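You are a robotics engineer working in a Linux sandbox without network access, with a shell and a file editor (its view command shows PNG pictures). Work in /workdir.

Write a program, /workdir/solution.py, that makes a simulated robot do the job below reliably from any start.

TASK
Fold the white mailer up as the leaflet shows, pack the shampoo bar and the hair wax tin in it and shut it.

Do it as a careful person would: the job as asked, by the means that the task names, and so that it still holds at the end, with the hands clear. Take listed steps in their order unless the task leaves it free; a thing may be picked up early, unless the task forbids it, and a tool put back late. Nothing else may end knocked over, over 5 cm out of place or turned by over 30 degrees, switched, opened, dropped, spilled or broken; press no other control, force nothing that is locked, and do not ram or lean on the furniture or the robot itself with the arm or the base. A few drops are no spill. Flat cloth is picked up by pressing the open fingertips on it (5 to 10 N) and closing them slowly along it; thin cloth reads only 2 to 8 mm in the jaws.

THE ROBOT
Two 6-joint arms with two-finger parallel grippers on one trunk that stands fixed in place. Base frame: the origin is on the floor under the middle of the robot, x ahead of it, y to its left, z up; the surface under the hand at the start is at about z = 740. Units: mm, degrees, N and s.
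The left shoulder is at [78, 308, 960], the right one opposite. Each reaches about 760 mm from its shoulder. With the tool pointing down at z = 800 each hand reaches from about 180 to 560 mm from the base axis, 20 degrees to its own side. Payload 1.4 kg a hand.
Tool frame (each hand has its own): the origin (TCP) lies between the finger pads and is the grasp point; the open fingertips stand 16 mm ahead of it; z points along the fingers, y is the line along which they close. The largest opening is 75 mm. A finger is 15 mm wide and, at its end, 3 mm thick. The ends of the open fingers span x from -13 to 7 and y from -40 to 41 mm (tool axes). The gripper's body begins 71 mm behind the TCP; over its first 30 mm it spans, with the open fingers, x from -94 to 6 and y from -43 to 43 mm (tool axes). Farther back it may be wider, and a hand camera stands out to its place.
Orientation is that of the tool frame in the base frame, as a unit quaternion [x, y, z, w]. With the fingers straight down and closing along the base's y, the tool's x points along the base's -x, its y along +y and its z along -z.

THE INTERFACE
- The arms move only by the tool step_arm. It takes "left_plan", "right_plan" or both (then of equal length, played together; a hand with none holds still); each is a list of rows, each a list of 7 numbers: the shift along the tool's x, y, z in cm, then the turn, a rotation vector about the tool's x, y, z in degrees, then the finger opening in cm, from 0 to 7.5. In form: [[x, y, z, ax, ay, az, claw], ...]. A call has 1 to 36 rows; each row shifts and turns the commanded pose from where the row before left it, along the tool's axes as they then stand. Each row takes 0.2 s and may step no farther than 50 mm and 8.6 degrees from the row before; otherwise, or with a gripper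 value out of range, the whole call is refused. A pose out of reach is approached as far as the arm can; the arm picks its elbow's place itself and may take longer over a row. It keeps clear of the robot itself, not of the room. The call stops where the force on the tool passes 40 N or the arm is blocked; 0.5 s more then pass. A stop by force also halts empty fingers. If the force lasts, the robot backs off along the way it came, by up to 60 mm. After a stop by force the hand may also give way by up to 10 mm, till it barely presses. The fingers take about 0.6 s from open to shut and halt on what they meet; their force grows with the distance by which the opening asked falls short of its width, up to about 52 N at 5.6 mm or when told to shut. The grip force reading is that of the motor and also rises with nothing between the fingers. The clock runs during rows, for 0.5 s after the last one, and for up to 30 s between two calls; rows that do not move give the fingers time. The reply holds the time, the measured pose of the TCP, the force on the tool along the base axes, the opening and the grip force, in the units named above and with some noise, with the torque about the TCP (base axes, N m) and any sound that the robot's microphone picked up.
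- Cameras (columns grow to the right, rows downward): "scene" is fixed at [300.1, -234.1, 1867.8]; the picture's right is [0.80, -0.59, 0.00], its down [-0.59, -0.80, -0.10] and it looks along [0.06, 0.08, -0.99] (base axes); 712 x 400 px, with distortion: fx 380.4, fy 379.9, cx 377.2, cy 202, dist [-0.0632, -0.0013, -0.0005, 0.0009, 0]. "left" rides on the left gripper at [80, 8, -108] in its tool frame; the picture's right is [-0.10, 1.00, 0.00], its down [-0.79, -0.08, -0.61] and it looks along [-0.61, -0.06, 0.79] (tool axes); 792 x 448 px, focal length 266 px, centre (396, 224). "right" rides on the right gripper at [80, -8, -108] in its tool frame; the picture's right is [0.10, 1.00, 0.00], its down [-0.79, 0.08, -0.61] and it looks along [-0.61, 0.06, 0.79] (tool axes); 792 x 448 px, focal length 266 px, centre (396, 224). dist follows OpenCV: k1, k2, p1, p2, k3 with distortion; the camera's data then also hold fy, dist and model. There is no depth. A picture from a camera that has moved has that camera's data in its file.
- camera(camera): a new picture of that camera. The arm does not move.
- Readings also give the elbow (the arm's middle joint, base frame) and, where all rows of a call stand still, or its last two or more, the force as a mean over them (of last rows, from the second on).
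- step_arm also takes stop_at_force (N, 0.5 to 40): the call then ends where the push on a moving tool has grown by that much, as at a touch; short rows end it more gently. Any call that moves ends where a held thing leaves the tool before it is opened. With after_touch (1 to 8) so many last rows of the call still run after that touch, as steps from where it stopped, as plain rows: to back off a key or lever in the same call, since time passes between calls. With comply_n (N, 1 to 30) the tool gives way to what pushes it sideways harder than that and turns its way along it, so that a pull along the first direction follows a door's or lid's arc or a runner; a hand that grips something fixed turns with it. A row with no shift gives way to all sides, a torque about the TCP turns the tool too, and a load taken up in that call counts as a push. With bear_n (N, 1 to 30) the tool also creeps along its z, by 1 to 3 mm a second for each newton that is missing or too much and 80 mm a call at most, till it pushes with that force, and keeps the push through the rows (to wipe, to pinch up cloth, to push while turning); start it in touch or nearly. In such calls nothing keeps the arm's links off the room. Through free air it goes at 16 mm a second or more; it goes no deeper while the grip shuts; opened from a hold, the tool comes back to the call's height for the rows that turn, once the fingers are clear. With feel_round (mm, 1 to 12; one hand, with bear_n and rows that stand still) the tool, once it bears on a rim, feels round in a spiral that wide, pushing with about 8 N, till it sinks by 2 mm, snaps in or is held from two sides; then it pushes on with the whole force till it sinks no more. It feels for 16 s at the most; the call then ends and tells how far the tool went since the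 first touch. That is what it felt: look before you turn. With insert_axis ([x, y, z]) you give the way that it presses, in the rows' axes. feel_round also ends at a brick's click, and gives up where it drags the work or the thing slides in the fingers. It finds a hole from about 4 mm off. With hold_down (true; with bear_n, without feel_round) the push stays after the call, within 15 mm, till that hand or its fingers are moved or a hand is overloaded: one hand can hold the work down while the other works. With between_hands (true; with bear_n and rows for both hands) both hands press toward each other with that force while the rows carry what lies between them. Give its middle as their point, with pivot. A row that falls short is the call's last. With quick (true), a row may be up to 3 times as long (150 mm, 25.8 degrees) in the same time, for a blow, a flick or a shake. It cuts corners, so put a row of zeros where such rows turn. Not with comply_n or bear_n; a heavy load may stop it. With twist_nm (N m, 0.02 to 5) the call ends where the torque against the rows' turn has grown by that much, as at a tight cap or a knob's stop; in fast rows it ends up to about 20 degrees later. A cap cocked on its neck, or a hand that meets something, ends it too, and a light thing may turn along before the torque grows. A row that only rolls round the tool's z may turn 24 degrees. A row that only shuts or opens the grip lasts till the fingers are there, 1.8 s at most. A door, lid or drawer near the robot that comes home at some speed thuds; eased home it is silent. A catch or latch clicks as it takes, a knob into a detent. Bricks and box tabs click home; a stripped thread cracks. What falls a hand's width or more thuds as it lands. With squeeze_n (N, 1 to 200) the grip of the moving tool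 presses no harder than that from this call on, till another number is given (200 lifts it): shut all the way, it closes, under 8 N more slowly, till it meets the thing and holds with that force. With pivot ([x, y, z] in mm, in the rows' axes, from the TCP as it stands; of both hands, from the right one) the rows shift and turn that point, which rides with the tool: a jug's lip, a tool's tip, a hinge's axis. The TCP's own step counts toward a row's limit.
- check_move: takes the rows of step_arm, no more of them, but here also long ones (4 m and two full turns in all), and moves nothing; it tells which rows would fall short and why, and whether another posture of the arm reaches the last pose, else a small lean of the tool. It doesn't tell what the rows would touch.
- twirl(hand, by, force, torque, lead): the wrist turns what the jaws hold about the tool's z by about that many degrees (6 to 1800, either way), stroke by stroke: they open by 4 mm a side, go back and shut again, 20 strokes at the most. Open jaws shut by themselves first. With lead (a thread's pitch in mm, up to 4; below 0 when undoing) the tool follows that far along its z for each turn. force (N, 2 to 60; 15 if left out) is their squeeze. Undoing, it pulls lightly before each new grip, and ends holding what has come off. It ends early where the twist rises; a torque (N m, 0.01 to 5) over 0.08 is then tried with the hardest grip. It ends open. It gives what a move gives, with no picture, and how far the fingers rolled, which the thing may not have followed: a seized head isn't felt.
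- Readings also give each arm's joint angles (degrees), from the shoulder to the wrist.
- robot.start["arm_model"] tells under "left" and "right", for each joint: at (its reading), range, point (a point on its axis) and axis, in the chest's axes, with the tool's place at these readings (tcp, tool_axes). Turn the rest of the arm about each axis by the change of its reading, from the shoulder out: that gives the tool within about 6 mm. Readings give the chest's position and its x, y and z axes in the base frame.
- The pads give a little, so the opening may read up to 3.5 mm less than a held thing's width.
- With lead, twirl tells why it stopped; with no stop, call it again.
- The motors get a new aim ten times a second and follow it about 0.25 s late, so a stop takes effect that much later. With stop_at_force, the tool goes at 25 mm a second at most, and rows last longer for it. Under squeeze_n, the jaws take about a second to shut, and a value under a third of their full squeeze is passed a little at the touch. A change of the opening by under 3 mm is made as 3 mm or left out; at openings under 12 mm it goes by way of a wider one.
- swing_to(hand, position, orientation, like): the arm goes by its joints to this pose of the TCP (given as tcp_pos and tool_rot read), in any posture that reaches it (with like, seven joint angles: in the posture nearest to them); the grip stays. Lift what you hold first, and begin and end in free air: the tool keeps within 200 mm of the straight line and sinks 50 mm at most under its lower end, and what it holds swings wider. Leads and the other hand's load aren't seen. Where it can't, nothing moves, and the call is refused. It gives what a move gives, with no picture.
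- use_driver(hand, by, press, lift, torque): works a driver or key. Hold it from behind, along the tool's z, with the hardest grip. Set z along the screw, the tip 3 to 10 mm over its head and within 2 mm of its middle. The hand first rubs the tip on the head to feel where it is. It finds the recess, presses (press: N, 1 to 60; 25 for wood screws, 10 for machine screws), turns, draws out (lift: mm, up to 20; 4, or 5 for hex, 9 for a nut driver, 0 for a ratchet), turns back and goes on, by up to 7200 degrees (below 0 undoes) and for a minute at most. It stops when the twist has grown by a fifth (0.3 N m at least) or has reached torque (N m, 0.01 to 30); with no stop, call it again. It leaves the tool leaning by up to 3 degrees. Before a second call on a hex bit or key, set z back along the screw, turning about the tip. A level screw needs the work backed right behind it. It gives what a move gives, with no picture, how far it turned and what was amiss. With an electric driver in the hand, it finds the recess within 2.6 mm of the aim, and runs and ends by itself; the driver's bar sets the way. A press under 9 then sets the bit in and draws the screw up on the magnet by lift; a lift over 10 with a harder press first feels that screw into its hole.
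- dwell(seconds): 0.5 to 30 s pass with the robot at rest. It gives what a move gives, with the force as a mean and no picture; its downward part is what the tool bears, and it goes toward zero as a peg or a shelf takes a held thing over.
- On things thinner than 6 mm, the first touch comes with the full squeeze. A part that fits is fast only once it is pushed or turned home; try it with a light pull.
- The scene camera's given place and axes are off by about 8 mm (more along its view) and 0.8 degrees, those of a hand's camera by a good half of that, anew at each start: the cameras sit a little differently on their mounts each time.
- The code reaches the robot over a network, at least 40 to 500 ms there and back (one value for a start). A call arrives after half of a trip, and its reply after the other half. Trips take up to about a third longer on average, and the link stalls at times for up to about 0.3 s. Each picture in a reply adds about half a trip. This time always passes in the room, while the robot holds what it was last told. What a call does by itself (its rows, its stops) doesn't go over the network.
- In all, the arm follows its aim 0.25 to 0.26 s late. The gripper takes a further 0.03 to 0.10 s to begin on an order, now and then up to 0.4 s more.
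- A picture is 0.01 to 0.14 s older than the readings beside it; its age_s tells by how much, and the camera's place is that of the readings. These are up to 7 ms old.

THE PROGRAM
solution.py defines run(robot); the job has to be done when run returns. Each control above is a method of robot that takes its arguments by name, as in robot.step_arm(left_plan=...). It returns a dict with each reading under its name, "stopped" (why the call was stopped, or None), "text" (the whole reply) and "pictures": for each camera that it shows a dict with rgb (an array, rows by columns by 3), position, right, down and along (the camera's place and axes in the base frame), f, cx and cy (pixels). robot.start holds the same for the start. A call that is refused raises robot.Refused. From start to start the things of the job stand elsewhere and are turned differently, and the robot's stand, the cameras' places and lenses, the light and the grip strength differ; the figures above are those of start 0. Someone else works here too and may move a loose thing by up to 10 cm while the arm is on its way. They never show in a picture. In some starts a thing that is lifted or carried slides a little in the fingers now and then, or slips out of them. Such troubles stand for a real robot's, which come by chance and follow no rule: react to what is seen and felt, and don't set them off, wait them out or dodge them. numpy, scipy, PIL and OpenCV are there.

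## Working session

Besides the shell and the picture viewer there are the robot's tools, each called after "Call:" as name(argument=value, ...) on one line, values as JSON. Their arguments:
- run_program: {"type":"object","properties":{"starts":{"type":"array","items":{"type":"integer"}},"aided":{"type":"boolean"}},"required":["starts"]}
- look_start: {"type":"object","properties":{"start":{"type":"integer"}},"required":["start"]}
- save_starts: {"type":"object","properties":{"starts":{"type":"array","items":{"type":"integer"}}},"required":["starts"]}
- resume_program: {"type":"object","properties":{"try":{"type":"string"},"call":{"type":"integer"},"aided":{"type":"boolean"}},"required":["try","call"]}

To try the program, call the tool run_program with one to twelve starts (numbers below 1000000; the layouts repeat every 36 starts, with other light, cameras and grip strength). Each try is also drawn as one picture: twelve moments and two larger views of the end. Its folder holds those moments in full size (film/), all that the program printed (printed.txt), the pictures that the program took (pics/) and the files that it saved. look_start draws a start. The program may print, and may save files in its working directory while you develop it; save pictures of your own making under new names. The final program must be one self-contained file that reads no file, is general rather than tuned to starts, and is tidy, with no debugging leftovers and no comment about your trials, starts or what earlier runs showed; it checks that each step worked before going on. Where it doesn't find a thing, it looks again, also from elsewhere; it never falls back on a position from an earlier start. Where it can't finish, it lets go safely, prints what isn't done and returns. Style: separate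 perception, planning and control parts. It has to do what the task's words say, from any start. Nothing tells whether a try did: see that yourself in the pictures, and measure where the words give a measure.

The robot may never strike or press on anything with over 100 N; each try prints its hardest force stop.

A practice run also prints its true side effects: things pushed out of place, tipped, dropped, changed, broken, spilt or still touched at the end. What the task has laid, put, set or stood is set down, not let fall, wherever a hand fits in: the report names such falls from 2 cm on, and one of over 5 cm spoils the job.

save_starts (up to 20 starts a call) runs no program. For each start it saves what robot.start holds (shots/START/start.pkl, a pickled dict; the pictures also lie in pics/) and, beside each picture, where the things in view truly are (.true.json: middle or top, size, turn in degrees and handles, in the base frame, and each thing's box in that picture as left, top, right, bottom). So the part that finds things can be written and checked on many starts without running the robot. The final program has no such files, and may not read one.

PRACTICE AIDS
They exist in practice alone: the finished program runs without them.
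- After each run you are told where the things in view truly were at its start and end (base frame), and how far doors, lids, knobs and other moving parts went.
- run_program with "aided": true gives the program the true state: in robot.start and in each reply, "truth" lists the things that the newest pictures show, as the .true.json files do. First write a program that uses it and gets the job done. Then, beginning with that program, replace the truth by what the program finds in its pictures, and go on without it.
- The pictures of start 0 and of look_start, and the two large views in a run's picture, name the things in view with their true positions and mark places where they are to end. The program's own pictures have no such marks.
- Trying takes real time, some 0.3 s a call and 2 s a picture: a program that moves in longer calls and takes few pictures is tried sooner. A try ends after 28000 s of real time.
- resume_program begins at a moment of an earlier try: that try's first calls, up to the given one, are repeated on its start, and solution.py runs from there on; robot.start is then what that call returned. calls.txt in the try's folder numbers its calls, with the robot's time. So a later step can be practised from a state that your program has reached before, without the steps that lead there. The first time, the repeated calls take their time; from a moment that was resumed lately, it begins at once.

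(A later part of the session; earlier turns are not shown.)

```bash
cd /workdir && cat dev/head.py dev/dbg.py dev/y_dev.py dev/z_dev.py dev/tail.py; sed -n 1,40p dev/a_geom.py
```

```text
__name__ = 'prog'
def draw(B,view,s=1,hands=True,pts=False,flip=True):
    img=cv2.resize(np.clip(view.rgb[:,:,::-1],0,255).astype('uint8'),None,fx=s,fy=s,interpolation=cv2.INTER_CUBIC)
    Tc=B.camera(view)
    def line(a,b,col):
        if a[2]>20 and b[2]>20:
            u=np.clip((view.pixels(np.array([a,b]))+0.5)*s-0.5,-9000,9000)
            cv2.line(img,tuple((u[0]*16).astype(int).tolist()),tuple((u[1]*16).astype(int).tolist()),col,1,cv2.LINE_AA,4)
    if pts:
        e=Outline(view,Tc,B.box(),B.angles(),B.robot_depth(view,Tc))
        if len(e.uv):
          off,fd=e.match(view,3)
          for u,f,o,g in zip(e.uv,e.core,off,fd):
            cv2.circle(img,tuple((((u+0.5)*s-0.5)*16).astype(int).tolist()),20,((0,200,0) if f else (255,120,0)) if g and abs(o)<1.5 else (0,0,255),-1,cv2.LINE_AA,4)
    else:
      PP=panel_poses(B.angles())
      for n in NAMES:
        T=inv(Tc)@B.box()@PP[n]; P=np.array([[x,y,0] for x,y in PANELS[n][3]],float)
        P[:,2]=1.5*np.sign(inv(T)[2,3]); Y=apply(T,P)
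        for a,b in zip(Y,np.roll(Y,-1,0)): line(a,b,(0,0,255))
    if hands:
      for h,r in view.readings.items():
        T=inv(Tc)@B.tool(h,r.pose,r.q)
        for H in hand_hulls(h,r.opening)[:None if h!=view.name else 11]:
            Y=apply(T,H)
            if (Y[:,2]>15).all():
                hull=cv2.convexHull((((view.pixels(Y)+0.5)*s-0.5)*16).astype(np.int32)); cv2.polylines(img,[hull],True,(0,255,255),1,cv2.LINE_AA,4)
    return img[::-1,::-1].copy() if flip and view.name!='scene' else img
def tile(ims,f='tmp/a.png',cols=2,w=1584):
    ims=[cv2.resize(i,(ims[0].shape[1],ims[0].shape[0])) for i in ims]
    while len(ims)%cols: ims.append(np.zeros_like(ims[0]))
    im=np.vstack([np.hstack(ims[i:i+cols]) for i in range(0,len(ims),cols)])
    s=min(1,w/im.shape[1]); cv2.imwrite(f,cv2.resize(im,None,fx=s,fy=s,interpolation=cv2.INTER_AREA))

# ================================================================ DEV HARNESS
import pickle, os, time, glob, json, sys, traceback
LOGF = open('log.txt', 'w') if '/runs/' in os.getcwd() else None
def log(*a):
    print(*a, file=LOGF, flush=True)
np.set_printoptions(suppress=True, precision=1, linewidth=200)
class Spy:
    def __init__(s, robot, n=0):
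        s._r = robot; s.n = n; s.start = robot.start; s.Refused = robot.Refused; s.truth = robot.start.get('truth', []); s.t = 0; s.last = robot.start
        s.txt = open('texts.txt', 'w'); s.told = {}; s.known = {}
    def __getattr__(s, name):
        f = getattr(s._r, name)
        def g(**kw):
            r = f(**kw); s.n += 1
            print(s.n, name, {k: (len(v) if k.endswith('plan') else v) for k, v in kw.items()}, '\n', r['text'], file=s.txt, flush=True)
            if r.get('truth'): s.truth = r['truth']
            if 't' in r: s.t = r['t']; s.last = r
            s.reply = r
            for l in r['text'].split('\n'):
                if 'heard' in l: log('   **', s.n, l)
            return r
        return g
SHORT = {'front wall':'front','back wall':'back','lid':'lid','tuck flap':'tuck'}
for w, c in (('right','R'),('left','L')):
    SHORT.update({w+' outer wall':'outer'+c, w+' wall top':'top'+c, w+' inner wall':'inner'+c, w+' back ear':'backear'+c, w+' front ear':'frontear'+c, w+' lid wing':'wing'+c})
def truth_of(spy):
    ang = {}; box = None
    for t in spy.truth:
        n = t['name'].replace('white mailer', '').strip()
        if n == '': box = (*t['centre'], t['yaw'], t['tilt'])
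        elif n in SHORT: ang[SHORT[n]] = t['now']
    return box, ang
def items_of(spy):
    return {t['name'].split()[-1]: (*t['centre'], t['yaw'], t['tilt']) for t in spy.truth if t['name'] in ('shampoo bar', 'hair wax tin')}
def nm(n): return n.replace('frontear', 'fe').replace('backear', 'be')
def ints(v): return '[' + ' '.join('%.0f' % a for a in v) + ']'
def changes(spy):
    """truth that has changed since it was last told"""
    box, ang = truth_of(spy); out = []
    for k, v in [('box', box), *items_of(spy).items()]:
        if v and (k not in spy.told or np.abs(np.subtract(v, spy.told[k])).max() >= 2):
            spy.told[k] = v; out.append(k + ints(v))
    for k, v in ang.items():
        if abs(v - spy.told.get(k, 0)) >= 2.5:
            spy.told[k] = v; out.append('%s=%.0f' % (nm(k), v))
    return ' '.join(out)
def errors(rig):
    box, ang = truth_of(rig.robot); B = rig.belief; b = B.x[B.BOX]; A = B.angles()
    s = 'B[%.0f %.0f %.0f]' % (*b[:2], wrap(np.degrees(b[5])))
    if box: s += ' err[%.1f %.1f %.1f]' % (b[0] - box[0], b[1] - box[1], wrap(np.degrees(b[5]) - box[3]))
    return s + ' ' + ' '.join('%s=%.0f/%.0f' % (nm(k), A[k], ang[k]) for k in ang if abs(A[k] - ang[k]) > 3.5)
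def caller(skip=('move', 'place', 'play', 'travel', 'logged_play', 'logged_glance', 'logged_sight', 'park', 'carry', 'approach')):
    f = sys._getframe(1); names = []
    while f and len(names) < 1:
        if f.f_code.co_name not in skip: names.append('%s:%d' % (f.f_code.co_name, f.f_lineno))
        f = f.f_back
    return names[0]
def Mf(rig): return rig.belief.frame()
from scipy.spatial import ConvexHull, cKDTree
def hull_points(H, step=2.5):
    c = ConvexHull(H); P = []
    for t in H[c.simplices]:
        n = int(max(np.linalg.norm(t - np.roll(t, 1, 0), axis=1)) / step) + 1
        i, j = np.mgrid[:n + 1, :n + 1]; k = i + j <= n
        P.append(t[0] + np.outer(i[k] / n, t[1] - t[0]) + np.outer(j[k] / n, t[2] - t[0]))
    P = np.vstack(P); return P[np.unique(np.round(P / (step * 0.7)), axis=0, return_index=True)[1]], c.equations
_HC = {}
def hand_model(h, w):
    k = (h, round(w))
    if k not in _HC:
        parts = [hull_points(H) for H in hand_hulls(h, w)]
        P = np.vstack([p for p, _ in parts]); _HC[k] = (P, np.concatenate([[i] * len(p) for i, (p, _) in enumerate(parts)]), cKDTree(P), [e for _, e in parts])
    return _HC[k]
PARTS = ['f%d' % i for i in range(5)] * 2 + ['body', 'wrist', 'stalk', 'cam']
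def hand_dist(h, T, w, X):
    P, part, tree, EQ = hand_model(h, w)
    Y = apply(inv(T), X); d, j = tree.query(Y)
    near = np.nonzero(d < 25)[0]
    if len(near):
        ins = np.min([(Y[near] @ E[:, :3].T + E[:, 3]).max(1) for E in EQ], 0)
        d[near] = np.where(ins < 0, ins, d[near])
    i = d.argmin()
    return d[i], PARTS[part[j[i]]], i
def hands_gap(TL, wl, TR, wr):
    P, part = hand_model('right', wr)[:2]
    d, a, i = hand_dist('left', TL, wl, apply(TR, P[::5]))
    return '%.0f %s-%s' % (d, a, PARTS[part[::5][i]])
_G = {n: (lambda g: g[inside(PANELS[n][3], g)])(np.mgrid[-214:215:2.5, -113:267:2.5].reshape(2, -1).T) for n in NAMES}
_G = {n: np.vstack([np.c_[g, np.zeros(len(g))], EDGE_AT[EDGE_PANEL == i]]) for i, (n, g) in enumerate(_G.items())}
def box_gaps(h, T, w, angles, limit=12):
    """T in the mailer frame with z=0 on the table"""
    out = []; PP = panel_poses(angles)
    for n in NAMES:
        d, a, i = hand_dist(h, T, w, apply(PP[n], _G[n]) + [0, 0, 1.5])
        if d - 1.5 < limit: out.append('%s:%s %.0f' % (n, a, d - 1.5))
    P, part = hand_model(h, w)[:2]; z = apply(T, P)[:, 2]; k = part >= 10
    if z[k].min() < 25: out.append('table:%s %.0f' % (PARTS[part[k][z[k].argmin()]], z[k].min()))
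    return ' | '.join(out)

_play, _look, _glance, _sight, _attempt = Rig.play, Rig.look, Bench.glance, Job.sight, Job.attempt
def logged_play(rig, paths, *a, **k):
    try:
        return _play(rig, paths, *a, **k)
    except Trouble as t:
        log('   !! STOP', t); raise
    finally:
        M = inv(Mf(rig)); spy = rig.robot; s = ''
        for h in paths:
            r = rig.readings[h]; tip = apply(M @ rig.tool(h), TIP); m = rig.chains[h].margin(r.q)
            s += ' %s%s d%s F%s w%.0f%s' % (h[0], ints(tip), ints(tip - apply(M @ paths[h][-1].pose, TIP)), ints(M[:3, :3] @ r.force), r.opening, ' MARGIN%.0f' % m if m < 4 else '')
        log('%d t%.0f %s%s | %s' % (spy.n, spy.t, caller(), s, changes(spy)))
def logged_look(rig, cam):
    B = rig.belief.copy(); v = _look(rig, cam); spy = rig.robot
    d = {k: a for k, a in v.__dict__.items() if k not in ('shade', 'cool', 'green')}; d['tint'] = rig.tints[cam]; d['rgb'] = np.clip(d['rgb'], 0, 255).astype('uint8')
    pickle.dump((d, B, truth_of(spy), items_of(spy)), open('v_%03d.pkl' % spy.n, 'wb'))
    return v
def logged_glance(self, *cams, **k):
    spy = self.rig.robot; n = spy.n + 1; fit = None; t = time.process_time()
    try:
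        fit = _glance(self, *cams, **k); return fit
    finally:
        log('  G %d-%d %s %s %s %.1fs %s | %s' % (n, spy.n, caller(), ''.join(c[0] for c in cams), '%.2f/%d' % (fit.found.mean() if len(fit.found) else 0, len(fit.found)) if fit else 'FAILED', time.process_time() - t, errors(self.rig), changes(spy)))
        pickle.dump((self.belief, k), open('g_%03d.pkl' % spy.n, 'wb'))
def logged_sight(self, thing, *cams, **k):
    place = _sight(self, thing, *cams, **k); spy = self.rig.robot; t = items_of(spy).get(thing.name.split()[-1])
    log('  S %d %s %s %s %s true %s' % (spy.n, caller(), thing.name.split()[-1], ''.join(c[0] for c in cams), None if place is None else ints(place), t and ints(t)))
    return place
def logged_attempt(self, what, step, creases):
    rig = self.rig; spy = rig.robot; rig.robot = None
    pickle.dump((self, what), open('ck_%d.pkl' % spy.n, 'wb')); rig.robot = spy
    log('==== %d t%.0f %s' % (spy.n, spy.t, what))
    if what == PLAN.get('stop'): raise SystemExit
    if LIMIT[0] < time.time(): log('time limit'); raise SystemExit
    return _attempt(self, what, step, creases)
_withdraw = Job.break_off
def logged_withdraw(self):
    log('#### TROUBLE', self.rig.robot.n, repr(sys.exc_info()[1])); TROUBLES.append(1)
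    if len(TROUBLES) > PLAN.get('troubles', 99): raise SystemExit
    return _withdraw(self)
TROUBLES = []; LIMIT = [time.time() + 1e6]
def hook():
    Rig.play, Rig.look, Bench.glance, Job.sight, Job.attempt, Job.break_off = logged_play, logged_look, logged_glance, logged_sight, logged_attempt, logged_withdraw
PLAN = {}
def run(robot):
    hook(); PLAN.update(json.load(open('/workdir/tmp/plan.json'))); LIMIT[0] = time.time() + 60 * PLAN.get('minutes', 1e4)
    start = os.getcwd().split('start')[-1].split('_')[0]; res = PLAN.get('resume', {}).get(start)
    if res:
        job, first = pickle.load(open(glob.glob('/workdir/runs/%s*/ck_%d.pkl' % tuple(res))[0], 'rb'))
        job.rig.robot = Spy(robot, res[1])
        job.things = {h: BAR if t == BAR.name else TIN for h, t in job.things.items()}
    else:
        job = Job(Rig(Spy(robot))); first = None
    steps = job.steps()
    if first: steps = steps[[s[0] for s in steps].index(first):]
    try:
        for step in steps:
            if step[0] in PLAN.get('skip', []): continue
            if not job.attempt(*step):
                log('GAVE UP', step[0]); return
        log('DONE', job.rig.robot.t, errors(job.rig)); job.rig.robot.told = {}; log(changes(job.rig.robot))
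    except SystemExit:
        log('EXIT')
    except Exception:
        log('CRASH', traceback.format_exc())
Thing.__reduce__ = lambda self: (str, (self.name,))
import sys as _s, types as _t
_m = _t.ModuleType('prog'); _m.__dict__.update(globals()); _s.modules['prog'] = _m
"""Folds a roll-end mailer from its flat blank, packs two things in it and shuts it, with two arms."""
import contextlib
import copy
import re
from functools import partial

import cv2
import numpy as np
from scipy.spatial.transform import Rotation

HANDS = ('left', 'right')
CAMERAS = ('scene', *HANDS)
OTHER = {'left': 'right', 'right': 'left'}
SIDE = {'left': 1, 'right': -1}
X, Y, UP = np.eye(3)
TIP = np.array([3.0, 0.0, 16.0])


class Trouble(Exception):
    """Something did not go as planned."""


# ---------------------------------------------------------------- geometry

def unit(v):
    v = np.asarray(v, float)
    return v / np.linalg.norm(v)


def rotv(v):
    """Rotation matrix of a rotation vector (radians)."""
    x, y, z = v
    a = np.sqrt(x * x + y * y + z * z)
    if a < 1e-12:
        return np.eye(3)
    K = np.array([[0, -z, y], [z, 0, -x], [-y, x, 0]]) / a
    return np.eye(3) + np.sin(a) * K + (1 - np.cos(a)) * K @ K


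def logr(R):
```

```bash
cd /workdir && cat > final.sh <<'E'
#!/bin/sh
cd /workdir; cat dev/a_geom.py dev/b_percept.py dev/b_survey.py dev/c_plan.py dev/d_control.py dev/e_job.py > solution.py; python3 -m py_compile solution.py; wc -l solution.py
E
chmod +x final.sh && ./final.sh && grep -n "open(\|pickle\|truth\|print(" solution.py; rm -rf tmp/dev_backup_084; cp -r dev tmp/dev_backup_084; df -h /workdir | tail -1; du -sh runs
```

```text
2045 solution.py
2033:                print(f'Trouble when trying to {what}: {trouble}.')
2043:            print('Not done: ' + '; '.join(what for what, *_ in steps[i:]) + '.')
2045:    print('The mailer is folded, packed and shut.')
/dev/vda        252G  7.6G   74G  10% /
6.0G	runs
```

Call:
run_program(starts=[110,112,114,115,117,119,120,122,124,125], aided=false)

```text
start 110: the program ran to its end; ended at 912 s after 539 calls; force stops 0; side effects: none; picture: runs/084_start110/film.png
truly, at the start (base frame, mm): white mailer middle [476.0, 48.0, 741.0], turned -56.0 degrees; shampoo bar middle [521.0, 404.0, 750.0], turned 46.0 degrees; white mailer inside top [480.0, 51.0, 743.0], turned -56.0 degrees; hair wax tin middle [539.0, -269.0, 749.0], turned -123.0 degrees; white mailer front wall middle [409.0, 2.0, 741.0], turned to 0.0 degrees (shut 90.0, open 0.0); white mailer right front ear middle [467.0, -82.0, 741.0], turned to -0.0 degrees (shut 90.0, open 0.0); white mailer left front ear middle [352.0, 88.0, 741.0], turned to -0.0 degrees (shut 90.0, open 0.0); white mailer right outer wall middle [540.0, -46.0, 741.0], turned to -0.0 degrees (shut 90.0, open 0.0); white mailer right wall top middle [560.0, -74.0, 741.0], turned to -0.0 degrees (shut 90.0, open 0.0); white mailer left outer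 wall middle [412.0, 143.0, 741.0], turned to -0.0 degrees (shut 90.0, open 0.0); white mailer right inner wall middle [578.0, -101.0, 741.0], turned to -0.0 degrees (shut 90.0, open 0.0); white mailer left wall top middle [393.0, 171.0, 741.0], turned to -0.0 degrees (shut 90.0, open 0.0); white mailer left inner wall middle [374.0, 198.0, 741.0], turned to -0.0 degrees (shut 90.0, open 0.0); white mailer back wall middle [544.0, 95.0, 741.0], turned to -0.0 degrees (shut 90.0, open 0.0); white mailer right back ear middle [601.0, 9.0, 741.0], turned to 0.0 degrees (shut 90.0, open 0.0); white mailer left back ear middle [485.0, 178.0, 741.0], turned to 0.0 degrees (shut 90.0, open 0.0)
truly, at the end (base frame, mm): white mailer right wall top middle [416.0, -90.0, 802.0], turned to 92.3 degrees (shut 90.0, open 0.0); white mailer right outer wall middle [416.0, -93.0, 772.0], turned to 89.6 degrees (shut 90.0, open 0.0); white mailer left wall top middle [418.0, 70.0, 802.0], turned to 93.9 degrees (shut 90.0, open 0.0); white mailer right inner wall middle [416.0, -86.0, 773.0], turned to 87.0 degrees (shut 90.0, open 0.0); white mailer right lid wing middle [418.0, -82.0, 778.0], turned to 89.4 degrees (shut 90.0, open 0.0); white mailer left outer wall middle [418.0, 74.0, 772.0], turned to 89.6 degrees (shut 90.0, open 0.0); white mailer left inner wall middle [418.0, 67.0, 772.0], turned to 85.4 degrees (shut 90.0, open 0.0); white mailer left lid wing middle [419.0, 63.0, 778.0], turned to 89.0 degrees (shut 90.0, open 0.0); white mailer lid middle [417.0, -10.0, 800.0], turned to 91.5 degrees (shut 90.0, open 0.0); white mailer front wall middle [365.0, -9.0, 772.0], turned to 89.3 degrees (shut 90.0, open 0.0); white mailer tuck flap middle [368.0, -9.0,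 771.0], turned to 88.1 degrees (shut 90.0, open 0.0); white mailer back wall middle [468.0, -10.0, 772.0], turned to 91.1 degrees (shut 90.0, open 0.0)
truly, parts that move: white mailer front wall turns from 90 (shut) to 0 (open) degrees: 0 at the start, 0 to 141.7 on the way, 89.3 at the end; white mailer right front ear turns from 90 (shut) to 0 (open) degrees: -0 at the start, -14.3 to 163.6 on the way, 89.5 at the end; white mailer left front ear turns from 90 (shut) to 0 (open) degrees: -0 at the start, -14.3 to 165.9 on the way, 89.5 at the end; white mailer right outer wall turns from 90 (shut) to 0 (open) degrees: -0 at the start, -0 to 90.5 on the way, 89.6 at the end; white mailer right wall top turns from 90 (shut) to 0 (open) degrees: -0 at the start, -0 to 99.1 on the way, 92.3 at the end; white mailer left outer wall turns from 90 (shut) to 0 (open) degrees: -0 at the start, -0 to 90.6 on the way, 89.6 at the end; white mailer right inner wall turns from 90 (shut) to 0 (open) degrees: -0 at the start, -0 to 110.2 on the way, 87 at the end; white mailer left wall top turns from 90 (shut) to 0 (open) degrees: -0 at the start, -0 to 96.3 on the way, 93.9 at the end
The mailer is folded, packed and shut.

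start 112: the program ran to its end; ended at 1019 s after 537 calls; force stops 0; side effects: none; picture: runs/084_start112/film.png
truly, at the start (base frame, mm): white mailer middle [456.0, 20.0, 741.0], turned -148.0 degrees; shampoo bar middle [330.0, 271.0, 750.0], turned -54.0 degrees; white mailer inside top [458.0, 17.0, 743.0], turned -148.0 degrees; hair wax tin middle [370.0, -248.0, 749.0], turned -161.0 degrees; white mailer right inner wall middle [304.0, -77.0, 741.0], turned to -0.0 degrees (shut 90.0, open 0.0); white mailer right wall top middle [331.0, -59.0, 741.0], turned to -0.0 degrees (shut 90.0, open 0.0); white mailer right outer wall middle [360.0, -41.0, 741.0], turned to -0.0 degrees (shut 90.0, open 0.0); white mailer right back ear middle [413.0, -103.0, 741.0], turned to 0.0 degrees (shut 90.0, open 0.0); white mailer front wall middle [412.0, 89.0, 741.0], turned to 0.0 degrees (shut 90.0, open 0.0); white mailer right front ear middle [326.0, 33.0, 741.0], turned to -0.0 degrees (shut 90.0, open 0.0); white mailer left front ear middle [499.0, 143.0, 741.0], turned to -0.0 degrees (shut 90.0, open 0.0); white mailer right lid wing middle [464.0, -168.0, 741.0], turned to 0.0 degrees (shut 90.0, open 0.0); white mailer back wall middle [500.0, -49.0, 741.0], turned to -0.0 degrees (shut 90.0, open 0.0); white mailer lid middle [543.0, -117.0, 741.0], turned to -0.0 degrees (shut 90.0, open 0.0); white mailer left outer wall middle [552.0, 81.0, 741.0], turned to -0.0 degrees (shut 90.0, open 0.0); white mailer left wall top middle [581.0, 100.0, 741.0], turned to -0.0 degrees (shut 90.0, open 0.0)
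truly, at the end (base frame, mm): white mailer left wall top middle [415.0, 81.0, 802.0], turned to 93.9 degrees (shut 90.0, open 0.0); white mailer right wall top middle [418.0, -80.0, 803.0], turned to 82.3 degrees (shut 90.0, open 0.0); white mailer left outer wall middle [415.0, 84.0, 772.0], turned to 89.6 degrees (shut 90.0, open 0.0); white mailer left inner wall middle [415.0, 77.0, 772.0], turned to 85.4 degrees (shut 90.0, open 0.0); white mailer left lid wing middle [417.0, 73.0, 778.0], turned to 89.0 degrees (shut 90.0, open 0.0); white mailer right outer wall middle [418.0, -83.0, 772.0], turned to 89.6 degrees (shut 90.0, open 0.0); white mailer right inner wall middle [418.0, -76.0, 774.0], turned to 97.0 degrees (shut 90.0, open 0.0); white mailer right lid wing middle [419.0, -72.0, 778.0], turned to 89.0 degrees (shut 90.0, open 0.0); white mailer lid middle [417.0, 1.0, 800.0], turned to 91.5 degrees (shut 90.0, open 0.0); white mailer front wall middle [365.0, 0.0, 772.0], turned to 89.3 degrees (shut 90.0, open 0.0); white mailer tuck flap middle [368.0, 0.0, 771.0], turned to 88.1 degrees (shut 90.0, open 0.0); white mailer back wall middle [467.0, 1.0, 772.0], turned to 91.1 degrees (shut 90.0, open 0.0)
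truly, parts that move: white mailer right inner wall turns from 90 (shut) to 0 (open) degrees: -0 at the start, -0 to 109 on the way, 97 at the end; white mailer right wall top turns from 90 (shut) to 0 (open) degrees: -0 at the start, -0 to 99.1 on the way, 82.3 at the end; white mailer right outer wall turns from 90 (shut) to 0 (open) degrees: -0 at the start, -0 to 90.5 on the way, 89.6 at the end; white mailer right back ear turns from 90 (shut) to 0 (open) degrees: 0 at the start, -21.8 to 171.4 on the way, 90.1 at the end; white mailer front wall turns from 90 (shut) to 0 (open) degrees: 0 at the start, 0 to 142.2 on the way, 89.3 at the end; white mailer right front ear turns from 90 (shut) to 0 (open) degrees: -0 at the start, -16.2 to 166.3 on the way, 90 at the end; white mailer left front ear turns from 90 (shut) to 0 (open) degrees: -0 at the start, -16.2 to 165.1 on the way, 89.7 at the end; white mailer right lid wing turns from 90 (shut) to 0 (open) degrees: 0 at the start, -0.2 to 149.1 on the way, 89 at the end
The mailer is folded, packed and shut.

start 114: the program ran to its end; ended at 910 s after 527 calls; force stops 0; side effects: none; picture: runs/084_start114/film.png
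truly, at the start (base frame, mm): white mailer middle [349.0, -161.0, 741.0], turned -122.0 degrees; shampoo bar middle [374.0, 177.0, 750.0], turned 83.0 degrees; white mailer inside top [352.0, -163.0, 743.0], turned -122.0 degrees; hair wax tin middle [523.0, -425.0, 749.0], turned 58.0 degrees; white mailer left front ear middle [336.0, -31.0, 741.0], turned to -0.0 degrees (shut 90.0, open 0.0); white mailer front wall middle [280.0, -117.0, 741.0], turned to 0.0 degrees (shut 90.0, open 0.0); white mailer left outer wall middle [410.0, -64.0, 741.0], turned to -0.0 degrees (shut 90.0, open 0.0); white mailer left wall top middle [428.0, -36.0, 741.0], turned to -0.0 degrees (shut 90.0, open 0.0); white mailer left inner wall middle [446.0, -8.0, 741.0], turned to -0.0 degrees (shut 90.0, open 0.0); white mailer right front ear middle [226.0, -204.0, 741.0], turned to -0.0 degrees (shut 90.0, open 0.0); white mailer left back ear middle [472.0, -117.0, 741.0], turned to 0.0 degrees (shut 90.0, open 0.0); white mailer back wall middle [418.0, -205.0, 741.0], turned to -0.0 degrees (shut 90.0, open 0.0); white mailer right inner wall middle [252.0, -313.0, 741.0], turned to -0.0 degrees (shut 90.0, open 0.0); white mailer right outer wall middle [288.0, -257.0, 741.0], turned to -0.0 degrees (shut 90.0, open 0.0); white mailer right wall top middle [269.0, -285.0, 741.0], turned to -0.0 degrees (shut 90.0, open 0.0); white mailer right back ear middle [362.0, -290.0, 741.0], turned to 0.0 degrees (shut 90.0, open 0.0)
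truly, at the end (base frame, mm): white mailer right wall top middle [418.0, -78.0, 802.0], turned to 94.0 degrees (shut 90.0, open 0.0); white mailer left wall top middle [415.0, 82.0, 802.0], turned to 93.9 degrees (shut 90.0, open 0.0); white mailer right outer wall middle [419.0, -81.0, 772.0], turned to 89.6 degrees (shut 90.0, open 0.0); white mailer left outer wall middle [415.0, 86.0, 772.0], turned to 89.6 degrees (shut 90.0, open 0.0); white mailer right inner wall middle [418.0, -74.0, 772.0], turned to 85.3 degrees (shut 90.0, open 0.0); white mailer left inner wall middle [415.0, 79.0, 772.0], turned to 85.4 degrees (shut 90.0, open 0.0); white mailer right lid wing middle [420.0, -70.0, 778.0], turned to 89.0 degrees (shut 90.0, open 0.0); white mailer left lid wing middle [417.0, 75.0, 778.0], turned to 89.0 degrees (shut 90.0, open 0.0); white mailer lid middle [417.0, 2.0, 800.0], turned to 91.5 degrees (shut 90.0, open 0.0); white mailer front wall middle [365.0, 1.0, 772.0], turned to 89.3 degrees (shut 90.0, open 0.0); white mailer back wall middle [468.0, 3.0, 772.0], turned to 91.1 degrees (shut 90.0, open 0.0)
truly, parts that move: white mailer left front ear turns from 90 (shut) to 0 (open) degrees: -0 at the start, -16.6 to 165.6 on the way, 89.5 at the end; white mailer front wall turns from 90 (shut) to 0 (open) degrees: 0 at the start, 0 to 142.3 on the way, 89.3 at the end; white mailer left outer wall turns from 90 (shut) to 0 (open) degrees: -0 at the start, -0 to 90.6 on the way, 89.6 at the end; white mailer left wall top turns from 90 (shut) to 0 (open) degrees: -0 at the start, -0 to 97.5 on the way, 93.9 at the end; white mailer left inner wall turns from 90 (shut) to 0 (open) degrees: -0 at the start, -0 to 109.1 on the way, 85.4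 at the end; white mailer right front ear turns from 90 (shut) to 0 (open) degrees: -0 at the start, -16.6 to 164.9 on the way, 90 at the end; white mailer left back ear turns from 90 (shut) to 0 (open) degrees: 0 at the start, -21.2 to 164.3 on the way, 89.4 at the end; white mailer back wall turns from 90 (shut) to 0 (open) degrees: -0 at the start, -0 to 144 on the way, 91.1 at the end
The mailer is folded, packed and shut.

start 115: the program ran to its end; ended at 1008 s after 593 calls; force stops 0; side effects: none; picture: runs/084_start115/film.png
truly, at the start (base frame, mm): white mailer middle [458.0, -86.0, 741.0], turned -103.0 degrees; shampoo bar middle [485.0, 300.0, 750.0], turned -66.0 degrees; white mailer inside top [462.0, -87.0, 743.0], turned -103.0 degrees; hair wax tin middle [530.0, -364.0, 749.0], turned 44.0 degrees; white mailer left front ear middle [403.0, 32.0, 741.0], turned to -0.0 degrees (shut 90.0, open 0.0); white mailer left wall top middle [492.0, 58.0, 741.0], turned to -0.0 degrees (shut 90.0, open 0.0); white mailer front wall middle [378.0, -67.0, 741.0], turned to 0.0 degrees (shut 90.0, open 0.0); white mailer left outer wall middle [484.0, 25.0, 741.0], turned to -0.0 degrees (shut 90.0, open 0.0); white mailer left inner wall middle [499.0, 90.0, 741.0], turned to -0.0 degrees (shut 90.0, open 0.0); white mailer left back ear middle [560.0, -5.0, 741.0], turned to 0.0 degrees (shut 90.0, open 0.0); white mailer right front ear middle [356.0, -167.0, 741.0], turned to -0.0 degrees (shut 90.0, open 0.0); white mailer back wall middle [538.0, -105.0, 741.0], turned to -0.0 degrees (shut 90.0, open 0.0); white mailer right outer wall middle [431.0, -197.0, 741.0], turned to -0.0 degrees (shut 90.0, open 0.0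); white mailer right inner wall middle [416.0, -262.0, 741.0], turned to -0.0 degrees (shut 90.0, open 0.0); white mailer left lid wing middle [637.0, -32.0, 741.0], turned to 0.0 degrees (shut 90.0, open 0.0); white mailer right wall top middle [424.0, -230.0, 741.0], turned to -0.0 degrees (shut 90.0, open 0.0)
truly, at the end (base frame, mm): white mailer middle [417.0, 2.0, 741.0], turned -90.0 degrees; shampoo bar middle [415.0, -33.0, 753.0], turned 0.0 degrees; hair wax tin middle [414.0, 33.0, 752.0], turned 45.0 degrees; white mailer right wall top middle [418.0, -78.0, 802.0], turned to 94.1 degrees (shut 90.0, open 0.0); white mailer right lid wing middle [414.0, -71.0, 813.0], turned to 88.2 degrees (shut 90.0, open 0.0); white mailer left wall top middle [417.0, 82.0, 802.0], turned to 93.9 degrees (shut 90.0, open 0.0); white mailer left lid wing middle [413.0, 73.0, 813.0], turned to 91.3 degrees (shut 90.0, open 0.0); white mailer right outer wall middle [418.0, -82.0, 772.0], turned to 89.6 degrees (shut 90.0, open 0.0); white mailer left outer wall middle [417.0, 85.0, 772.0], turned to 89.6 degrees (shut 90.0, open 0.0); white mailer right inner wall middle [418.0, -75.0, 772.0], turned to 85.2 degrees (shut 90.0, open 0.0); white mailer left inner wall middle [417.0, 78.0, 772.0], turned to 85.4 degrees (shut 90.0, open 0.0); white mailer tuck flap middle [361.0, 1.0, 851.0], turned to 55.1 degrees (shut 90.0, open 0.0); white mailer lid middle [427.0, 2.0, 831.0], turned to 53.8 degrees (shut 90.0, open 0.0); white mailer front wall middle [366.0, 2.0, 772.0], turned to 90.6 degrees (shut 90.0, open 0.0)
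truly, parts that move: white mailer left front ear turns from 90 (shut) to 0 (open) degrees: -0 at the start, -12.2 to 163.3 on the way, 89.4 at the end; white mailer left wall top turns from 90 (shut) to 0 (open) degrees: -0 at the start, -0 to 96.9 on the way, 93.9 at the end; white mailer front wall turns from 90 (shut) to 0 (open) degrees: 0 at the start, 0 to 140.7 on the way, 90.6 at the end; white mailer left outer wall turns from 90 (shut) to 0 (open) degrees: -0 at the start, -0 to 90.5 on the way, 89.6 at the end; white mailer left inner wall turns from 90 (shut) to 0 (open) degrees: -0 at the start, -0 to 114.4 on the way, 85.4 at the end; white mailer left back ear turns from 90 (shut) to 0 (open) degrees: 0 at the start, -18.3 to 162.5 on the way, 89.4 at the end; white mailer right front ear turns from 90 (shut) to 0 (open) degrees: -0 at the start, -12.2 to 163.3 on the way, 90 at the end; white mailer back wall turns from 90 (shut) to 0 (open) degrees: -0 at the start, -0 to 143 on the way, 91.1 at the end
Trouble when trying to shut the lid: the lid is not shut.
The mailer is folded, packed and shut.

start 117: the program ran to its end; ended at 1032 s after 532 calls; force stops 0; side effects: none; picture: runs/084_start117/film.png
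truly, at the start (base frame, mm): white mailer middle [368.0, 1.0, 741.0], turned 150.0 degrees; shampoo bar middle [430.0, 312.0, 750.0], turned 139.0 degrees; white mailer inside top [366.0, -2.0, 743.0], turned 150.0 degrees; hair wax tin middle [461.0, -280.0, 749.0], turned -127.0 degrees; white mailer right front ear middle [320.0, 122.0, 741.0], turned to -0.0 degrees (shut 90.0, open 0.0); white mailer right outer wall middle [269.0, 59.0, 741.0], turned to -0.0 degrees (shut 90.0, open 0.0); white mailer right wall top middle [240.0, 76.0, 741.0], turned to -0.0 degrees (shut 90.0, open 0.0); white mailer right inner wall middle [212.0, 92.0, 741.0], turned to -0.0 degrees (shut 90.0, open 0.0); white mailer front wall middle [409.0, 72.0, 741.0], turned to 0.0 degrees (shut 90.0, open 0.0); white mailer right back ear middle [239.0, -17.0, 741.0], turned to 0.0 degrees (shut 90.0, open 0.0); white mailer back wall middle [326.0, -70.0, 741.0], turned to -0.0 degrees (shut 90.0, open 0.0); white mailer left front ear middle [497.0, 19.0, 741.0], turned to -0.0 degrees (shut 90.0, open 0.0); white mailer left outer wall middle [466.0, -56.0, 741.0], turned to -0.0 degrees (shut 90.0, open 0.0); white mailer right lid wing middle [204.0, -92.0, 741.0], turned to 0.0 degrees (shut 90.0, open 0.0); white mailer lid middle [286.0, -139.0, 741.0], turned to -0.0 degrees (shut 90.0, open 0.0); white mailer left back ear middle [416.0, -120.0, 741.0], turned to 0.0 degrees (shut 90.0, open 0.0)
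truly, at the end (base frame, mm): white mailer left wall top middle [418.0, 86.0, 802.0], turned to 93.9 degrees (shut 90.0, open 0.0); white mailer right wall top middle [419.0, -75.0, 802.0], turned to 94.0 degrees (shut 90.0, open 0.0); white mailer left outer wall middle [418.0, 89.0, 772.0], turned to 89.6 degrees (shut 90.0, open 0.0); white mailer right outer wall middle [419.0, -78.0, 772.0], turned to 89.6 degrees (shut 90.0, open 0.0); white mailer left inner wall middle [418.0, 82.0, 772.0], turned to 85.4 degrees (shut 90.0, open 0.0); white mailer left lid wing middle [419.0, 78.0, 778.0], turned to 89.0 degrees (shut 90.0, open 0.0); white mailer right inner wall middle [419.0, -71.0, 772.0], turned to 85.4 degrees (shut 90.0, open 0.0); white mailer right lid wing middle [420.0, -67.0, 778.0], turned to 89.0 degrees (shut 90.0, open 0.0); white mailer lid middle [419.0, 5.0, 800.0], turned to 91.5 degrees (shut 90.0, open 0.0); white mailer front wall middle [366.0, 5.0, 772.0], turned to 89.3 degrees (shut 90.0, open 0.0); white mailer back wall middle [469.0, 5.0, 772.0], turned to 91.1 degrees (shut 90.0, open 0.0)
truly, parts that move: white mailer right front ear turns from 90 (shut) to 0 (open) degrees: -0 at the start, -4.9 to 166 on the way, 90 at the end; white mailer right outer wall turns from 90 (shut) to 0 (open) degrees: -0 at the start, -0 to 90.4 on the way, 89.6 at the end; white mailer right wall top turns from 90 (shut) to 0 (open) degrees: -0 at the start, -0 to 98.9 on the way, 94 at the end; white mailer right inner wall turns from 90 (shut) to 0 (open) degrees: -0 at the start, -0 to 108.5 on the way, 85.4 at the end; white mailer front wall turns from 90 (shut) to 0 (open) degrees: 0 at the start, 0 to 137.2 on the way, 89.3 at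 the end; white mailer right back ear turns from 90 (shut) to 0 (open) degrees: 0 at the start, -18.7 to 172 on the way, 89.9 at the end; white mailer back wall turns from 90 (shut) to 0 (open) degrees: -0 at the start, -0 to 143.1 on the way, 91.1 at the end; white mailer left front ear turns from 90 (shut) to 0 (open) degrees: -0 at the start, -4.9 to 162.5 on the way, 89.4 at the end
The mailer is folded, packed and shut.

start 119: the program ran to its end; ended at 1083 s after 550 calls; force stops 0; side effects: none; picture: runs/084_start119/film.png
truly, at the start (base frame, mm): white mailer middle [541.0, 217.0, 741.0], turned 162.0 degrees; shampoo bar middle [499.0, 467.0, 750.0], turned -15.0 degrees; white mailer inside top [539.0, 213.0, 743.0], turned 162.0 degrees; hair wax tin middle [456.0, -199.0, 749.0], turned -65.0 degrees; white mailer right inner wall middle [369.0, 273.0, 741.0], turned to -0.0 degrees (shut 90.0, open 0.0); white mailer right wall top middle [400.0, 263.0, 741.0], turned to -0.0 degrees (shut 90.0, open 0.0); white mailer right front ear middle [468.0, 325.0, 741.0], turned to -0.0 degrees (shut 90.0, open 0.0); white mailer right outer wall middle [432.0, 252.0, 741.0], turned to -0.0 degrees (shut 90.0, open 0.0)
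truly, at the end (base frame, mm): white mailer left wall top middle [428.0, 77.0, 802.0], turned to 93.9 degrees (shut 90.0, open 0.0); white mailer right wall top middle [428.0, -84.0, 802.0], turned to 94.2 degrees (shut 90.0, open 0.0); white mailer left outer wall middle [428.0, 80.0, 772.0], turned to 89.6 degrees (shut 90.0, open 0.0); white mailer right outer wall middle [428.0, -87.0, 772.0], turned to 89.6 degrees (shut 90.0, open 0.0); white mailer left inner wall middle [428.0, 73.0, 772.0], turned to 85.4 degrees (shut 90.0, open 0.0); white mailer left lid wing middle [430.0, 69.0, 778.0], turned to 89.0 degrees (shut 90.0, open 0.0); white mailer right inner wall middle [428.0, -80.0, 772.0], turned to 85.1 degrees (shut 90.0, open 0.0); white mailer right lid wing middle [429.0, -76.0, 778.0], turned to 89.0 degrees (shut 90.0, open 0.0); white mailer lid middle [429.0, -4.0, 800.0], turned to 91.5 degrees (shut 90.0, open 0.0); white mailer front wall middle [376.0, -4.0, 772.0], turned to 89.3 degrees (shut 90.0, open 0.0); white mailer back wall middle [479.0, -4.0, 772.0], turned to 91.0 degrees (shut 90.0, open 0.0)
truly, parts that move: white mailer right inner wall turns from 90 (shut) to 0 (open) degrees: -0 at the start, -0 to 109.6 on the way, 85.1 at the end; white mailer right wall top turns from 90 (shut) to 0 (open) degrees: -0 at the start, -0 to 98.9 on the way, 94.2 at the end; white mailer right front ear turns from 90 (shut) to 0 (open) degrees: -0 at the start, -9.8 to 166.5 on the way, 90 at the end; white mailer right outer wall turns from 90 (shut) to 0 (open) degrees: -0 at the start, -0 to 90.5 on the way, 89.6 at the end; white mailer right back ear turns from 90 (shut) to 0 (open) degrees: 0 at the start, -18.4 to 172 on the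 way, 90.1 at the end; white mailer front wall turns from 90 (shut) to 0 (open) degrees: 0 at the start, 0 to 139.6 on the way, 89.3 at the end; white mailer right lid wing turns from 90 (shut) to 0 (open) degrees: 0 at the start, -0.7 to 148.8 on the way, 89 at the end; white mailer back wall turns from 90 (shut) to 0 (open) degrees: -0 at the start, -0 to 143 on the way, 91 at the end
Trouble when trying to raise the front wall: the front wall does not stand.
The mailer is folded, packed and shut.

start 120: the program ran to its end; ended at 994 s after 562 calls; force stops 0; side effects: none; picture: runs/084_start120/film.png
truly, at the start (base frame, mm): white mailer middle [477.0, -18.0, 741.0], turned -53.0 degrees; shampoo bar middle [516.0, 260.0, 750.0], turned 57.0 degrees; white mailer inside top [480.0, -16.0, 743.0], turned -53.0 degrees; hair wax tin middle [473.0, -325.0, 749.0], turned 128.0 degrees; white mailer left inner wall middle [368.0, 126.0, 741.0], turned to -0.0 degrees (shut 90.0, open 0.0); white mailer left wall top middle [388.0, 100.0, 741.0], turned to -0.0 degrees (shut 90.0, open 0.0)
truly, at the end (base frame, mm): white mailer right wall top middle [418.0, -83.0, 802.0], turned to 93.9 degrees (shut 90.0, open 0.0); white mailer left wall top middle [419.0, 78.0, 802.0], turned to 93.9 degrees (shut 90.0, open 0.0); white mailer right outer wall middle [418.0, -86.0, 772.0], turned to 89.6 degrees (shut 90.0, open 0.0); white mailer right inner wall middle [418.0, -79.0, 772.0], turned to 85.4 degrees (shut 90.0, open 0.0); white mailer right lid wing middle [420.0, -75.0, 778.0], turned to 89.4 degrees (shut 90.0, open 0.0); white mailer left outer wall middle [419.0, 81.0, 772.0], turned to 89.6 degrees (shut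 90.0, open 0.0); white mailer left inner wall middle [419.0, 74.0, 772.0], turned to 85.4 degrees (shut 90.0, open 0.0); white mailer left lid wing middle [420.0, 70.0, 778.0], turned to 89.0 degrees (shut 90.0, open 0.0); white mailer lid middle [419.0, -2.0, 800.0], turned to 91.5 degrees (shut 90.0, open 0.0); white mailer front wall middle [367.0, -2.0, 772.0], turned to 89.3 degrees (shut 90.0, open 0.0); white mailer back wall middle [470.0, -3.0, 772.0], turned to 91.1 degrees (shut 90.0, open 0.0)
truly, parts that move: white mailer left inner wall turns from 90 (shut) to 0 (open) degrees: -0 at the start, -0 to 114.3 on the way, 85.4 at the end; white mailer left wall top turns from 90 (shut) to 0 (open) degrees: -0 at the start, -0 to 96.6 on the way, 93.9 at the end; white mailer right front ear turns from 90 (shut) to 0 (open) degrees: -0 at the start, -11.2 to 161.7 on the way, 90 at the end; white mailer left back ear turns from 90 (shut) to 0 (open) degrees: 0 at the start, -20.1 to 164.1 on the way, 89.4 at the end; white mailer left outer wall turns from 90 (shut) to 0 (open) degrees: -0 at the start, -0 to 90.5 on the way, 89.6 at the end; white mailer front wall turns from 90 (shut) to 0 (open) degrees: 0 at the start, 0 to 140.3 on the way, 89.3 at the end; white mailer left lid wing turns from 90 (shut) to 0 (open) degrees: 0 at the start, 0 to 147.6 on the way, 89 at the end; white mailer right inner wall turns from 90 (shut) to 0 (open) degrees: -0 at the start, -0 to 108.8 on the way, 85.4 at the end
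The mailer is folded, packed and shut.

start 122: the program ran to its end; ended at 969 s after 553 calls; force stops 0; side effects: none; picture: runs/084_start122/film.png
truly, at the start (base frame, mm): white mailer middle [451.0, 14.0, 741.0], turned -135.0 degrees; shampoo bar middle [478.0, 245.0, 750.0], turned -77.0 degrees; white mailer inside top [453.0, 11.0, 743.0], turned -135.0 degrees; hair wax tin middle [357.0, -276.0, 749.0], turned 55.0 degrees; white mailer right inner wall middle [323.0, -114.0, 741.0], turned to -0.0 degrees (shut 90.0, open 0.0); white mailer right wall top middle [346.0, -90.0, 741.0], turned to -0.0 degrees (shut 90.0, open 0.0); white mailer right outer wall middle [370.0, -67.0, 741.0], turned to -0.0 degrees (shut 90.0, open 0.0); white mailer right back ear middle [435.0, -115.0, 741.0], turned to 0.0 degrees (shut 90.0, open 0.0); white mailer right front ear middle [321.0, -1.0, 741.0], turned to -0.0 degrees (shut 90.0, open 0.0); white mailer right lid wing middle [499.0, -168.0, 741.0], turned to 0.0 degrees (shut 90.0, open 0.0); white mailer back wall middle [509.0, -44.0, 741.0], turned to -0.0 degrees (shut 90.0, open 0.0); white mailer front wall middle [393.0, 72.0, 741.0], turned to 0.0 degrees (shut 90.0, open 0.0); white mailer lid middle [565.0, -101.0, 741.0], turned to -0.0 degrees (shut 90.0, open 0.0); white mailer left back ear middle [580.0, 29.0, 741.0], turned to 0.0 degrees (shut 90.0, open 0.0); white mailer left front ear middle [466.0, 143.0, 741.0], turned to -0.0 degrees (shut 90.0, open 0.0); white mailer left outer wall middle [531.0, 95.0, 741.0], turned to -0.0 degrees (shut 90.0, open 0.0)
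truly, at the end (base frame, mm): white mailer middle [414.0, -3.0, 741.0], turned -90.0 degrees; shampoo bar middle [412.0, -34.0, 753.0], turned 1.0 degrees; white mailer inside top [418.0, -3.0, 743.0], turned -90.0 degrees; hair wax tin middle [415.0, 31.0, 752.0], turned 56.0 degrees; white mailer left lid wing middle [461.0, 91.0, 852.0], turned to 1.2 degrees (shut 90.0, open 0.0); white mailer right lid wing middle [462.0, -97.0, 852.0], turned to -0.3 degrees (shut 90.0, open 0.0); white mailer left wall top middle [414.0, 77.0, 802.0], turned to 93.9 degrees (shut 90.0, open 0.0); white mailer right wall top middle [415.0, -83.0, 802.0], turned to 93.9 degrees (shut 90.0, open 0.0); white mailer left outer wall middle [414.0, 81.0, 772.0], turned to 89.6 degrees (shut 90.0, open 0.0); white mailer right front ear middle [386.0, -83.0, 771.0], turned to 90.0 degrees (shut 90.0, open 0.0); white mailer right outer wall middle [415.0, -86.0, 772.0], turned to 89.6 degrees (shut 90.0, open 0.0); white mailer left inner wall middle [414.0, 73.0, 772.0], turned to 85.4 degrees (shut 90.0, open 0.0); white mailer right inner wall middle [415.0, -79.0, 772.0], turned to 85.4 degrees (shut 90.0, open 0.0); white mailer left back ear middle [443.0, 77.0, 771.0], turned to 89.6 degrees (shut 90.0, open 0.0); white mailer right back ear middle [444.0, -83.0, 771.0], turned to 90.0 degrees (shut 90.0, open 0.0); white mailer tuck flap middle [454.0, -3.0, 928.0], turned to -0.6 degrees (shut 90.0, open 0.0)
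truly, parts that move: white mailer right inner wall turns from 90 (shut) to 0 (open) degrees: -0 at the start, -0 to 110.1 on the way, 85.4 at the end; white mailer right wall top turns from 90 (shut) to 0 (open) degrees: -0 at the start, -0 to 98.8 on the way, 93.9 at the end; white mailer right outer wall turns from 90 (shut) to 0 (open) degrees: -0 at the start, -0 to 90.5 on the way, 89.6 at the end; white mailer right back ear turns from 90 (shut) to 0 (open) degrees: 0 at the start, -20.9 to 169.1 on the way, 90 at the end; white mailer right front ear turns from 90 (shut) to 0 (open) degrees: -0 at the start, -24.9 to 168.8 on the way, 90 at the end; white mailer right lid wing turns from 90 (shut) to 0 (open) degrees: 0 at the start, -0.3 to 0 on the way, -0.3 at the end; white mailer back wall turns from 90 (shut) to 0 (open) degrees: -0 at the start, -0 to 143.9 on the way, 89.6 at the end; white mailer front wall turns from 90 (shut) to 0 (open) degrees: 0 at the start, 0 to 145.4 on the way, 89.8 at the end
Trouble when trying to fold the tuck and the right wing: the mailer does not look as it should.
Trouble when trying to fold the tuck and the right wing: the mailer does not look as it should.
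Trouble when trying to fold the tuck and the right wing: the mailer does not look as it should.
Trouble when trying to fold the tuck and the right wing: the mailer does not look as it should.
Trouble when trying to fold the tuck and the right wing: the mailer does not look as it should.
Not done: fold the tuck and the right wing; fold the left wing; shut the lid.

start 124: the program ran to its end; ended at 1048 s after 540 calls; force stops 0; side effects: none; picture: runs/084_start124/film.png
truly, at the start (base frame, mm): white mailer middle [445.0, 158.0, 741.0], turned 68.0 degrees; shampoo bar middle [398.0, 476.0, 750.0], turned -118.0 degrees; white mailer inside top [442.0, 160.0, 743.0], turned 68.0 degrees; hair wax tin middle [503.0, -181.0, 749.0], turned 30.0 degrees; white mailer right lid wing middle [330.0, 306.0, 741.0], turned to 0.0 degrees (shut 90.0, open 0.0); white mailer tuck flap middle [224.0, 247.0, 741.0], turned to -0.0 degrees (shut 90.0, open 0.0); white mailer right back ear middle [409.0, 283.0, 741.0], turned to 0.0 degrees (shut 90.0, open 0.0); white mailer lid middle [295.0, 219.0, 741.0], turned to -0.0 degrees (shut 90.0, open 0.0); white mailer right inner wall middle [513.0, 326.0, 741.0], turned to -0.0 degrees (shut 90.0, open 0.0); white mailer left inner wall middle [378.0, -10.0, 741.0], turned to -0.0 degrees (shut 90.0, open 0.0)
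truly, at the end (base frame, mm): white mailer right wall top middle [409.0, -79.0, 802.0], turned to 94.0 degrees (shut 90.0, open 0.0); white mailer left wall top middle [404.0, 81.0, 802.0], turned to 94.0 degrees (shut 90.0, open 0.0); white mailer right outer wall middle [409.0, -83.0, 772.0], turned to 89.6 degrees (shut 90.0, open 0.0); white mailer left outer wall middle [404.0, 84.0, 772.0], turned to 89.6 degrees (shut 90.0, open 0.0); white mailer right inner wall middle [408.0, -76.0, 772.0], turned to 85.3 degrees (shut 90.0, open 0.0); white mailer right lid wing middle [410.0, -71.0, 778.0], turned to 89.0 degrees (shut 90.0, open 0.0); white mailer left inner wall middle [404.0, 77.0, 772.0], turned to 85.3 degrees (shut 90.0, open 0.0); white mailer left lid wing middle [406.0, 73.0, 778.0], turned to 89.0 degrees (shut 90.0, open 0.0); white mailer lid middle [407.0, 1.0, 800.0], turned to 91.5 degrees (shut 90.0, open 0.0); white mailer front wall middle [355.0, 0.0, 772.0], turned to 89.3 degrees (shut 90.0, open 0.0); white mailer tuck flap middle [358.0, 0.0, 771.0], turned to 88.1 degrees (shut 90.0, open 0.0); white mailer back wall middle [457.0, 2.0, 772.0], turned to 91.1 degrees (shut 90.0, open 0.0)
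truly, parts that move: white mailer right lid wing turns from 90 (shut) to 0 (open) degrees: 0 at the start, -1.5 to 147.9 on the way, 89 at the end; white mailer tuck flap turns from 90 (shut) to 0 (open) degrees: -0 at the start, -1.5 to 115.9 on the way, 88.1 at the end; white mailer right back ear turns from 90 (shut) to 0 (open) degrees: 0 at the start, -23.9 to 167.8 on the way, 91 at the end; white mailer lid turns from 90 (shut) to 0 (open) degrees: -0 at the start, -20.8 to 91.5 on the way, 91.5 at the end; white mailer right inner wall turns from 90 (shut) to 0 (open) degrees: -0 at the start, -0 to 108.9 on the way, 85.3 at the end; white mailer left inner wall turns from 90 (shut) to 0 (open) degrees: -0 at the start, -0 to 113.5 on the way, 85.3 at the end; white mailer back wall turns from 90 (shut) to 0 (open) degrees: -0 at the start, -0 to 145 on the way, 91.1 at the end; white mailer right outer wall turns from 90 (shut) to 0 (open) degrees: -0 at the start, -0 to 90.5 on the way, 89.6 at the end
Trouble when trying to make room on the right: the thing is not between the fingers.
The mailer is folded, packed and shut.

start 125: the program ran to its end; ended at 1030 s after 533 calls; force stops 0; side effects: none; picture: runs/084_start125/film.png
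truly, at the start (base frame, mm): white mailer middle [395.0, 86.0, 741.0], turned -64.0 degrees; shampoo bar middle [445.0, 332.0, 750.0], turned 31.0 degrees; white mailer inside top [399.0, 88.0, 743.0], turned -64.0 degrees; hair wax tin middle [354.0, -328.0, 749.0], turned -134.0 degrees; white mailer left outer wall middle [346.0, 189.0, 741.0], turned to -0.0 degrees (shut 90.0, open 0.0); white mailer left wall top middle [331.0, 219.0, 741.0], turned to -0.0 degrees (shut 90.0, open 0.0); white mailer left back ear middle [423.0, 213.0, 741.0], turned to 0.0 degrees (shut 90.0, open 0.0); white mailer right front ear middle [367.0, -41.0, 741.0], turned to -0.0 degrees (shut 90.0, open 0.0); white mailer left inner wall middle [317.0, 249.0, 741.0], turned to -0.0 degrees (shut 90.0, open 0.0); white mailer front wall middle [322.0, 50.0, 741.0], turned to 0.0 degrees (shut 90.0, open 0.0); white mailer left front ear middle [278.0, 143.0, 741.0], turned to -0.0 degrees (shut 90.0, open 0.0); white mailer left lid wing middle [501.0, 241.0, 741.0], turned to 0.0 degrees (shut 90.0, open 0.0); white mailer back wall middle [469.0, 121.0, 741.0], turned to -0.0 degrees (shut 90.0, open 0.0); white mailer right outer wall middle [444.0, -17.0, 741.0], turned to -0.0 degrees (shut 90.0, open 0.0); white mailer right wall top middle [459.0, -47.0, 741.0], turned to -0.0 degrees (shut 90.0, open 0.0); white mailer right inner wall middle [473.0, -77.0, 741.0], turned to -0.0 degrees (shut 90.0, open 0.0)
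truly, at the end (base frame, mm): white mailer right wall top middle [416.0, -85.0, 802.0], turned to 94.1 degrees (shut 90.0, open 0.0); white mailer left wall top middle [415.0, 76.0, 802.0], turned to 93.4 degrees (shut 90.0, open 0.0); white mailer right outer wall middle [416.0, -88.0, 772.0], turned to 89.6 degrees (shut 90.0, open 0.0); white mailer right inner wall middle [416.0, -81.0, 772.0], turned to 85.3 degrees (shut 90.0, open 0.0); white mailer right lid wing middle [417.0, -77.0, 778.0], turned to 89.0 degrees (shut 90.0, open 0.0); white mailer left outer wall middle [415.0, 79.0, 772.0], turned to 89.6 degrees (shut 90.0, open 0.0); white mailer left inner wall middle [415.0, 72.0, 772.0], turned to 85.9 degrees (shut 90.0, open 0.0); white mailer left lid wing middle [417.0, 68.0, 778.0], turned to 89.0 degrees (shut 90.0, open 0.0); white mailer lid middle [416.0, -5.0, 800.0], turned to 91.5 degrees (shut 90.0, open 0.0); white mailer front wall middle [364.0, -5.0, 772.0], turned to 89.3 degrees (shut 90.0, open 0.0); white mailer tuck flap middle [367.0, -5.0, 771.0], turned to 88.1 degrees (shut 90.0, open 0.0); white mailer back wall middle [467.0, -4.0, 772.0], turned to 91.1 degrees (shut 90.0, open 0.0)
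truly, parts that move: white mailer left outer wall turns from 90 (shut) to 0 (open) degrees: -0 at the start, -0 to 90.6 on the way, 89.6 at the end; white mailer left wall top turns from 90 (shut) to 0 (open) degrees: -0 at the start, -0 to 96.5 on the way, 93.4 at the end; white mailer left back ear turns from 90 (shut) to 0 (open) degrees: 0 at the start, -20.1 to 163.6 on the way, 89.4 at the end; white mailer right front ear turns from 90 (shut) to 0 (open) degrees: -0 at the start, -12.6 to 167.2 on the way, 90 at the end; white mailer left inner wall turns from 90 (shut) to 0 (open) degrees: -0 at the start, -0 to 110.4 on the way, 85.9 at the end; white mailer front wall turns from 90 (shut) to 0 (open) degrees: 0 at the start, 0 to 140.9 on the way, 89.3 at the end; white mailer left front ear turns from 90 (shut) to 0 (open) degrees: -0 at the start, -12.6 to 164.6 on the way, 89.5 at the end; white mailer left lid wing turns from 90 (shut) to 0 (open) degrees: 0 at the start, 0 to 148.3 on the way, 89 at the end
The mailer is folded, packed and shut.
```

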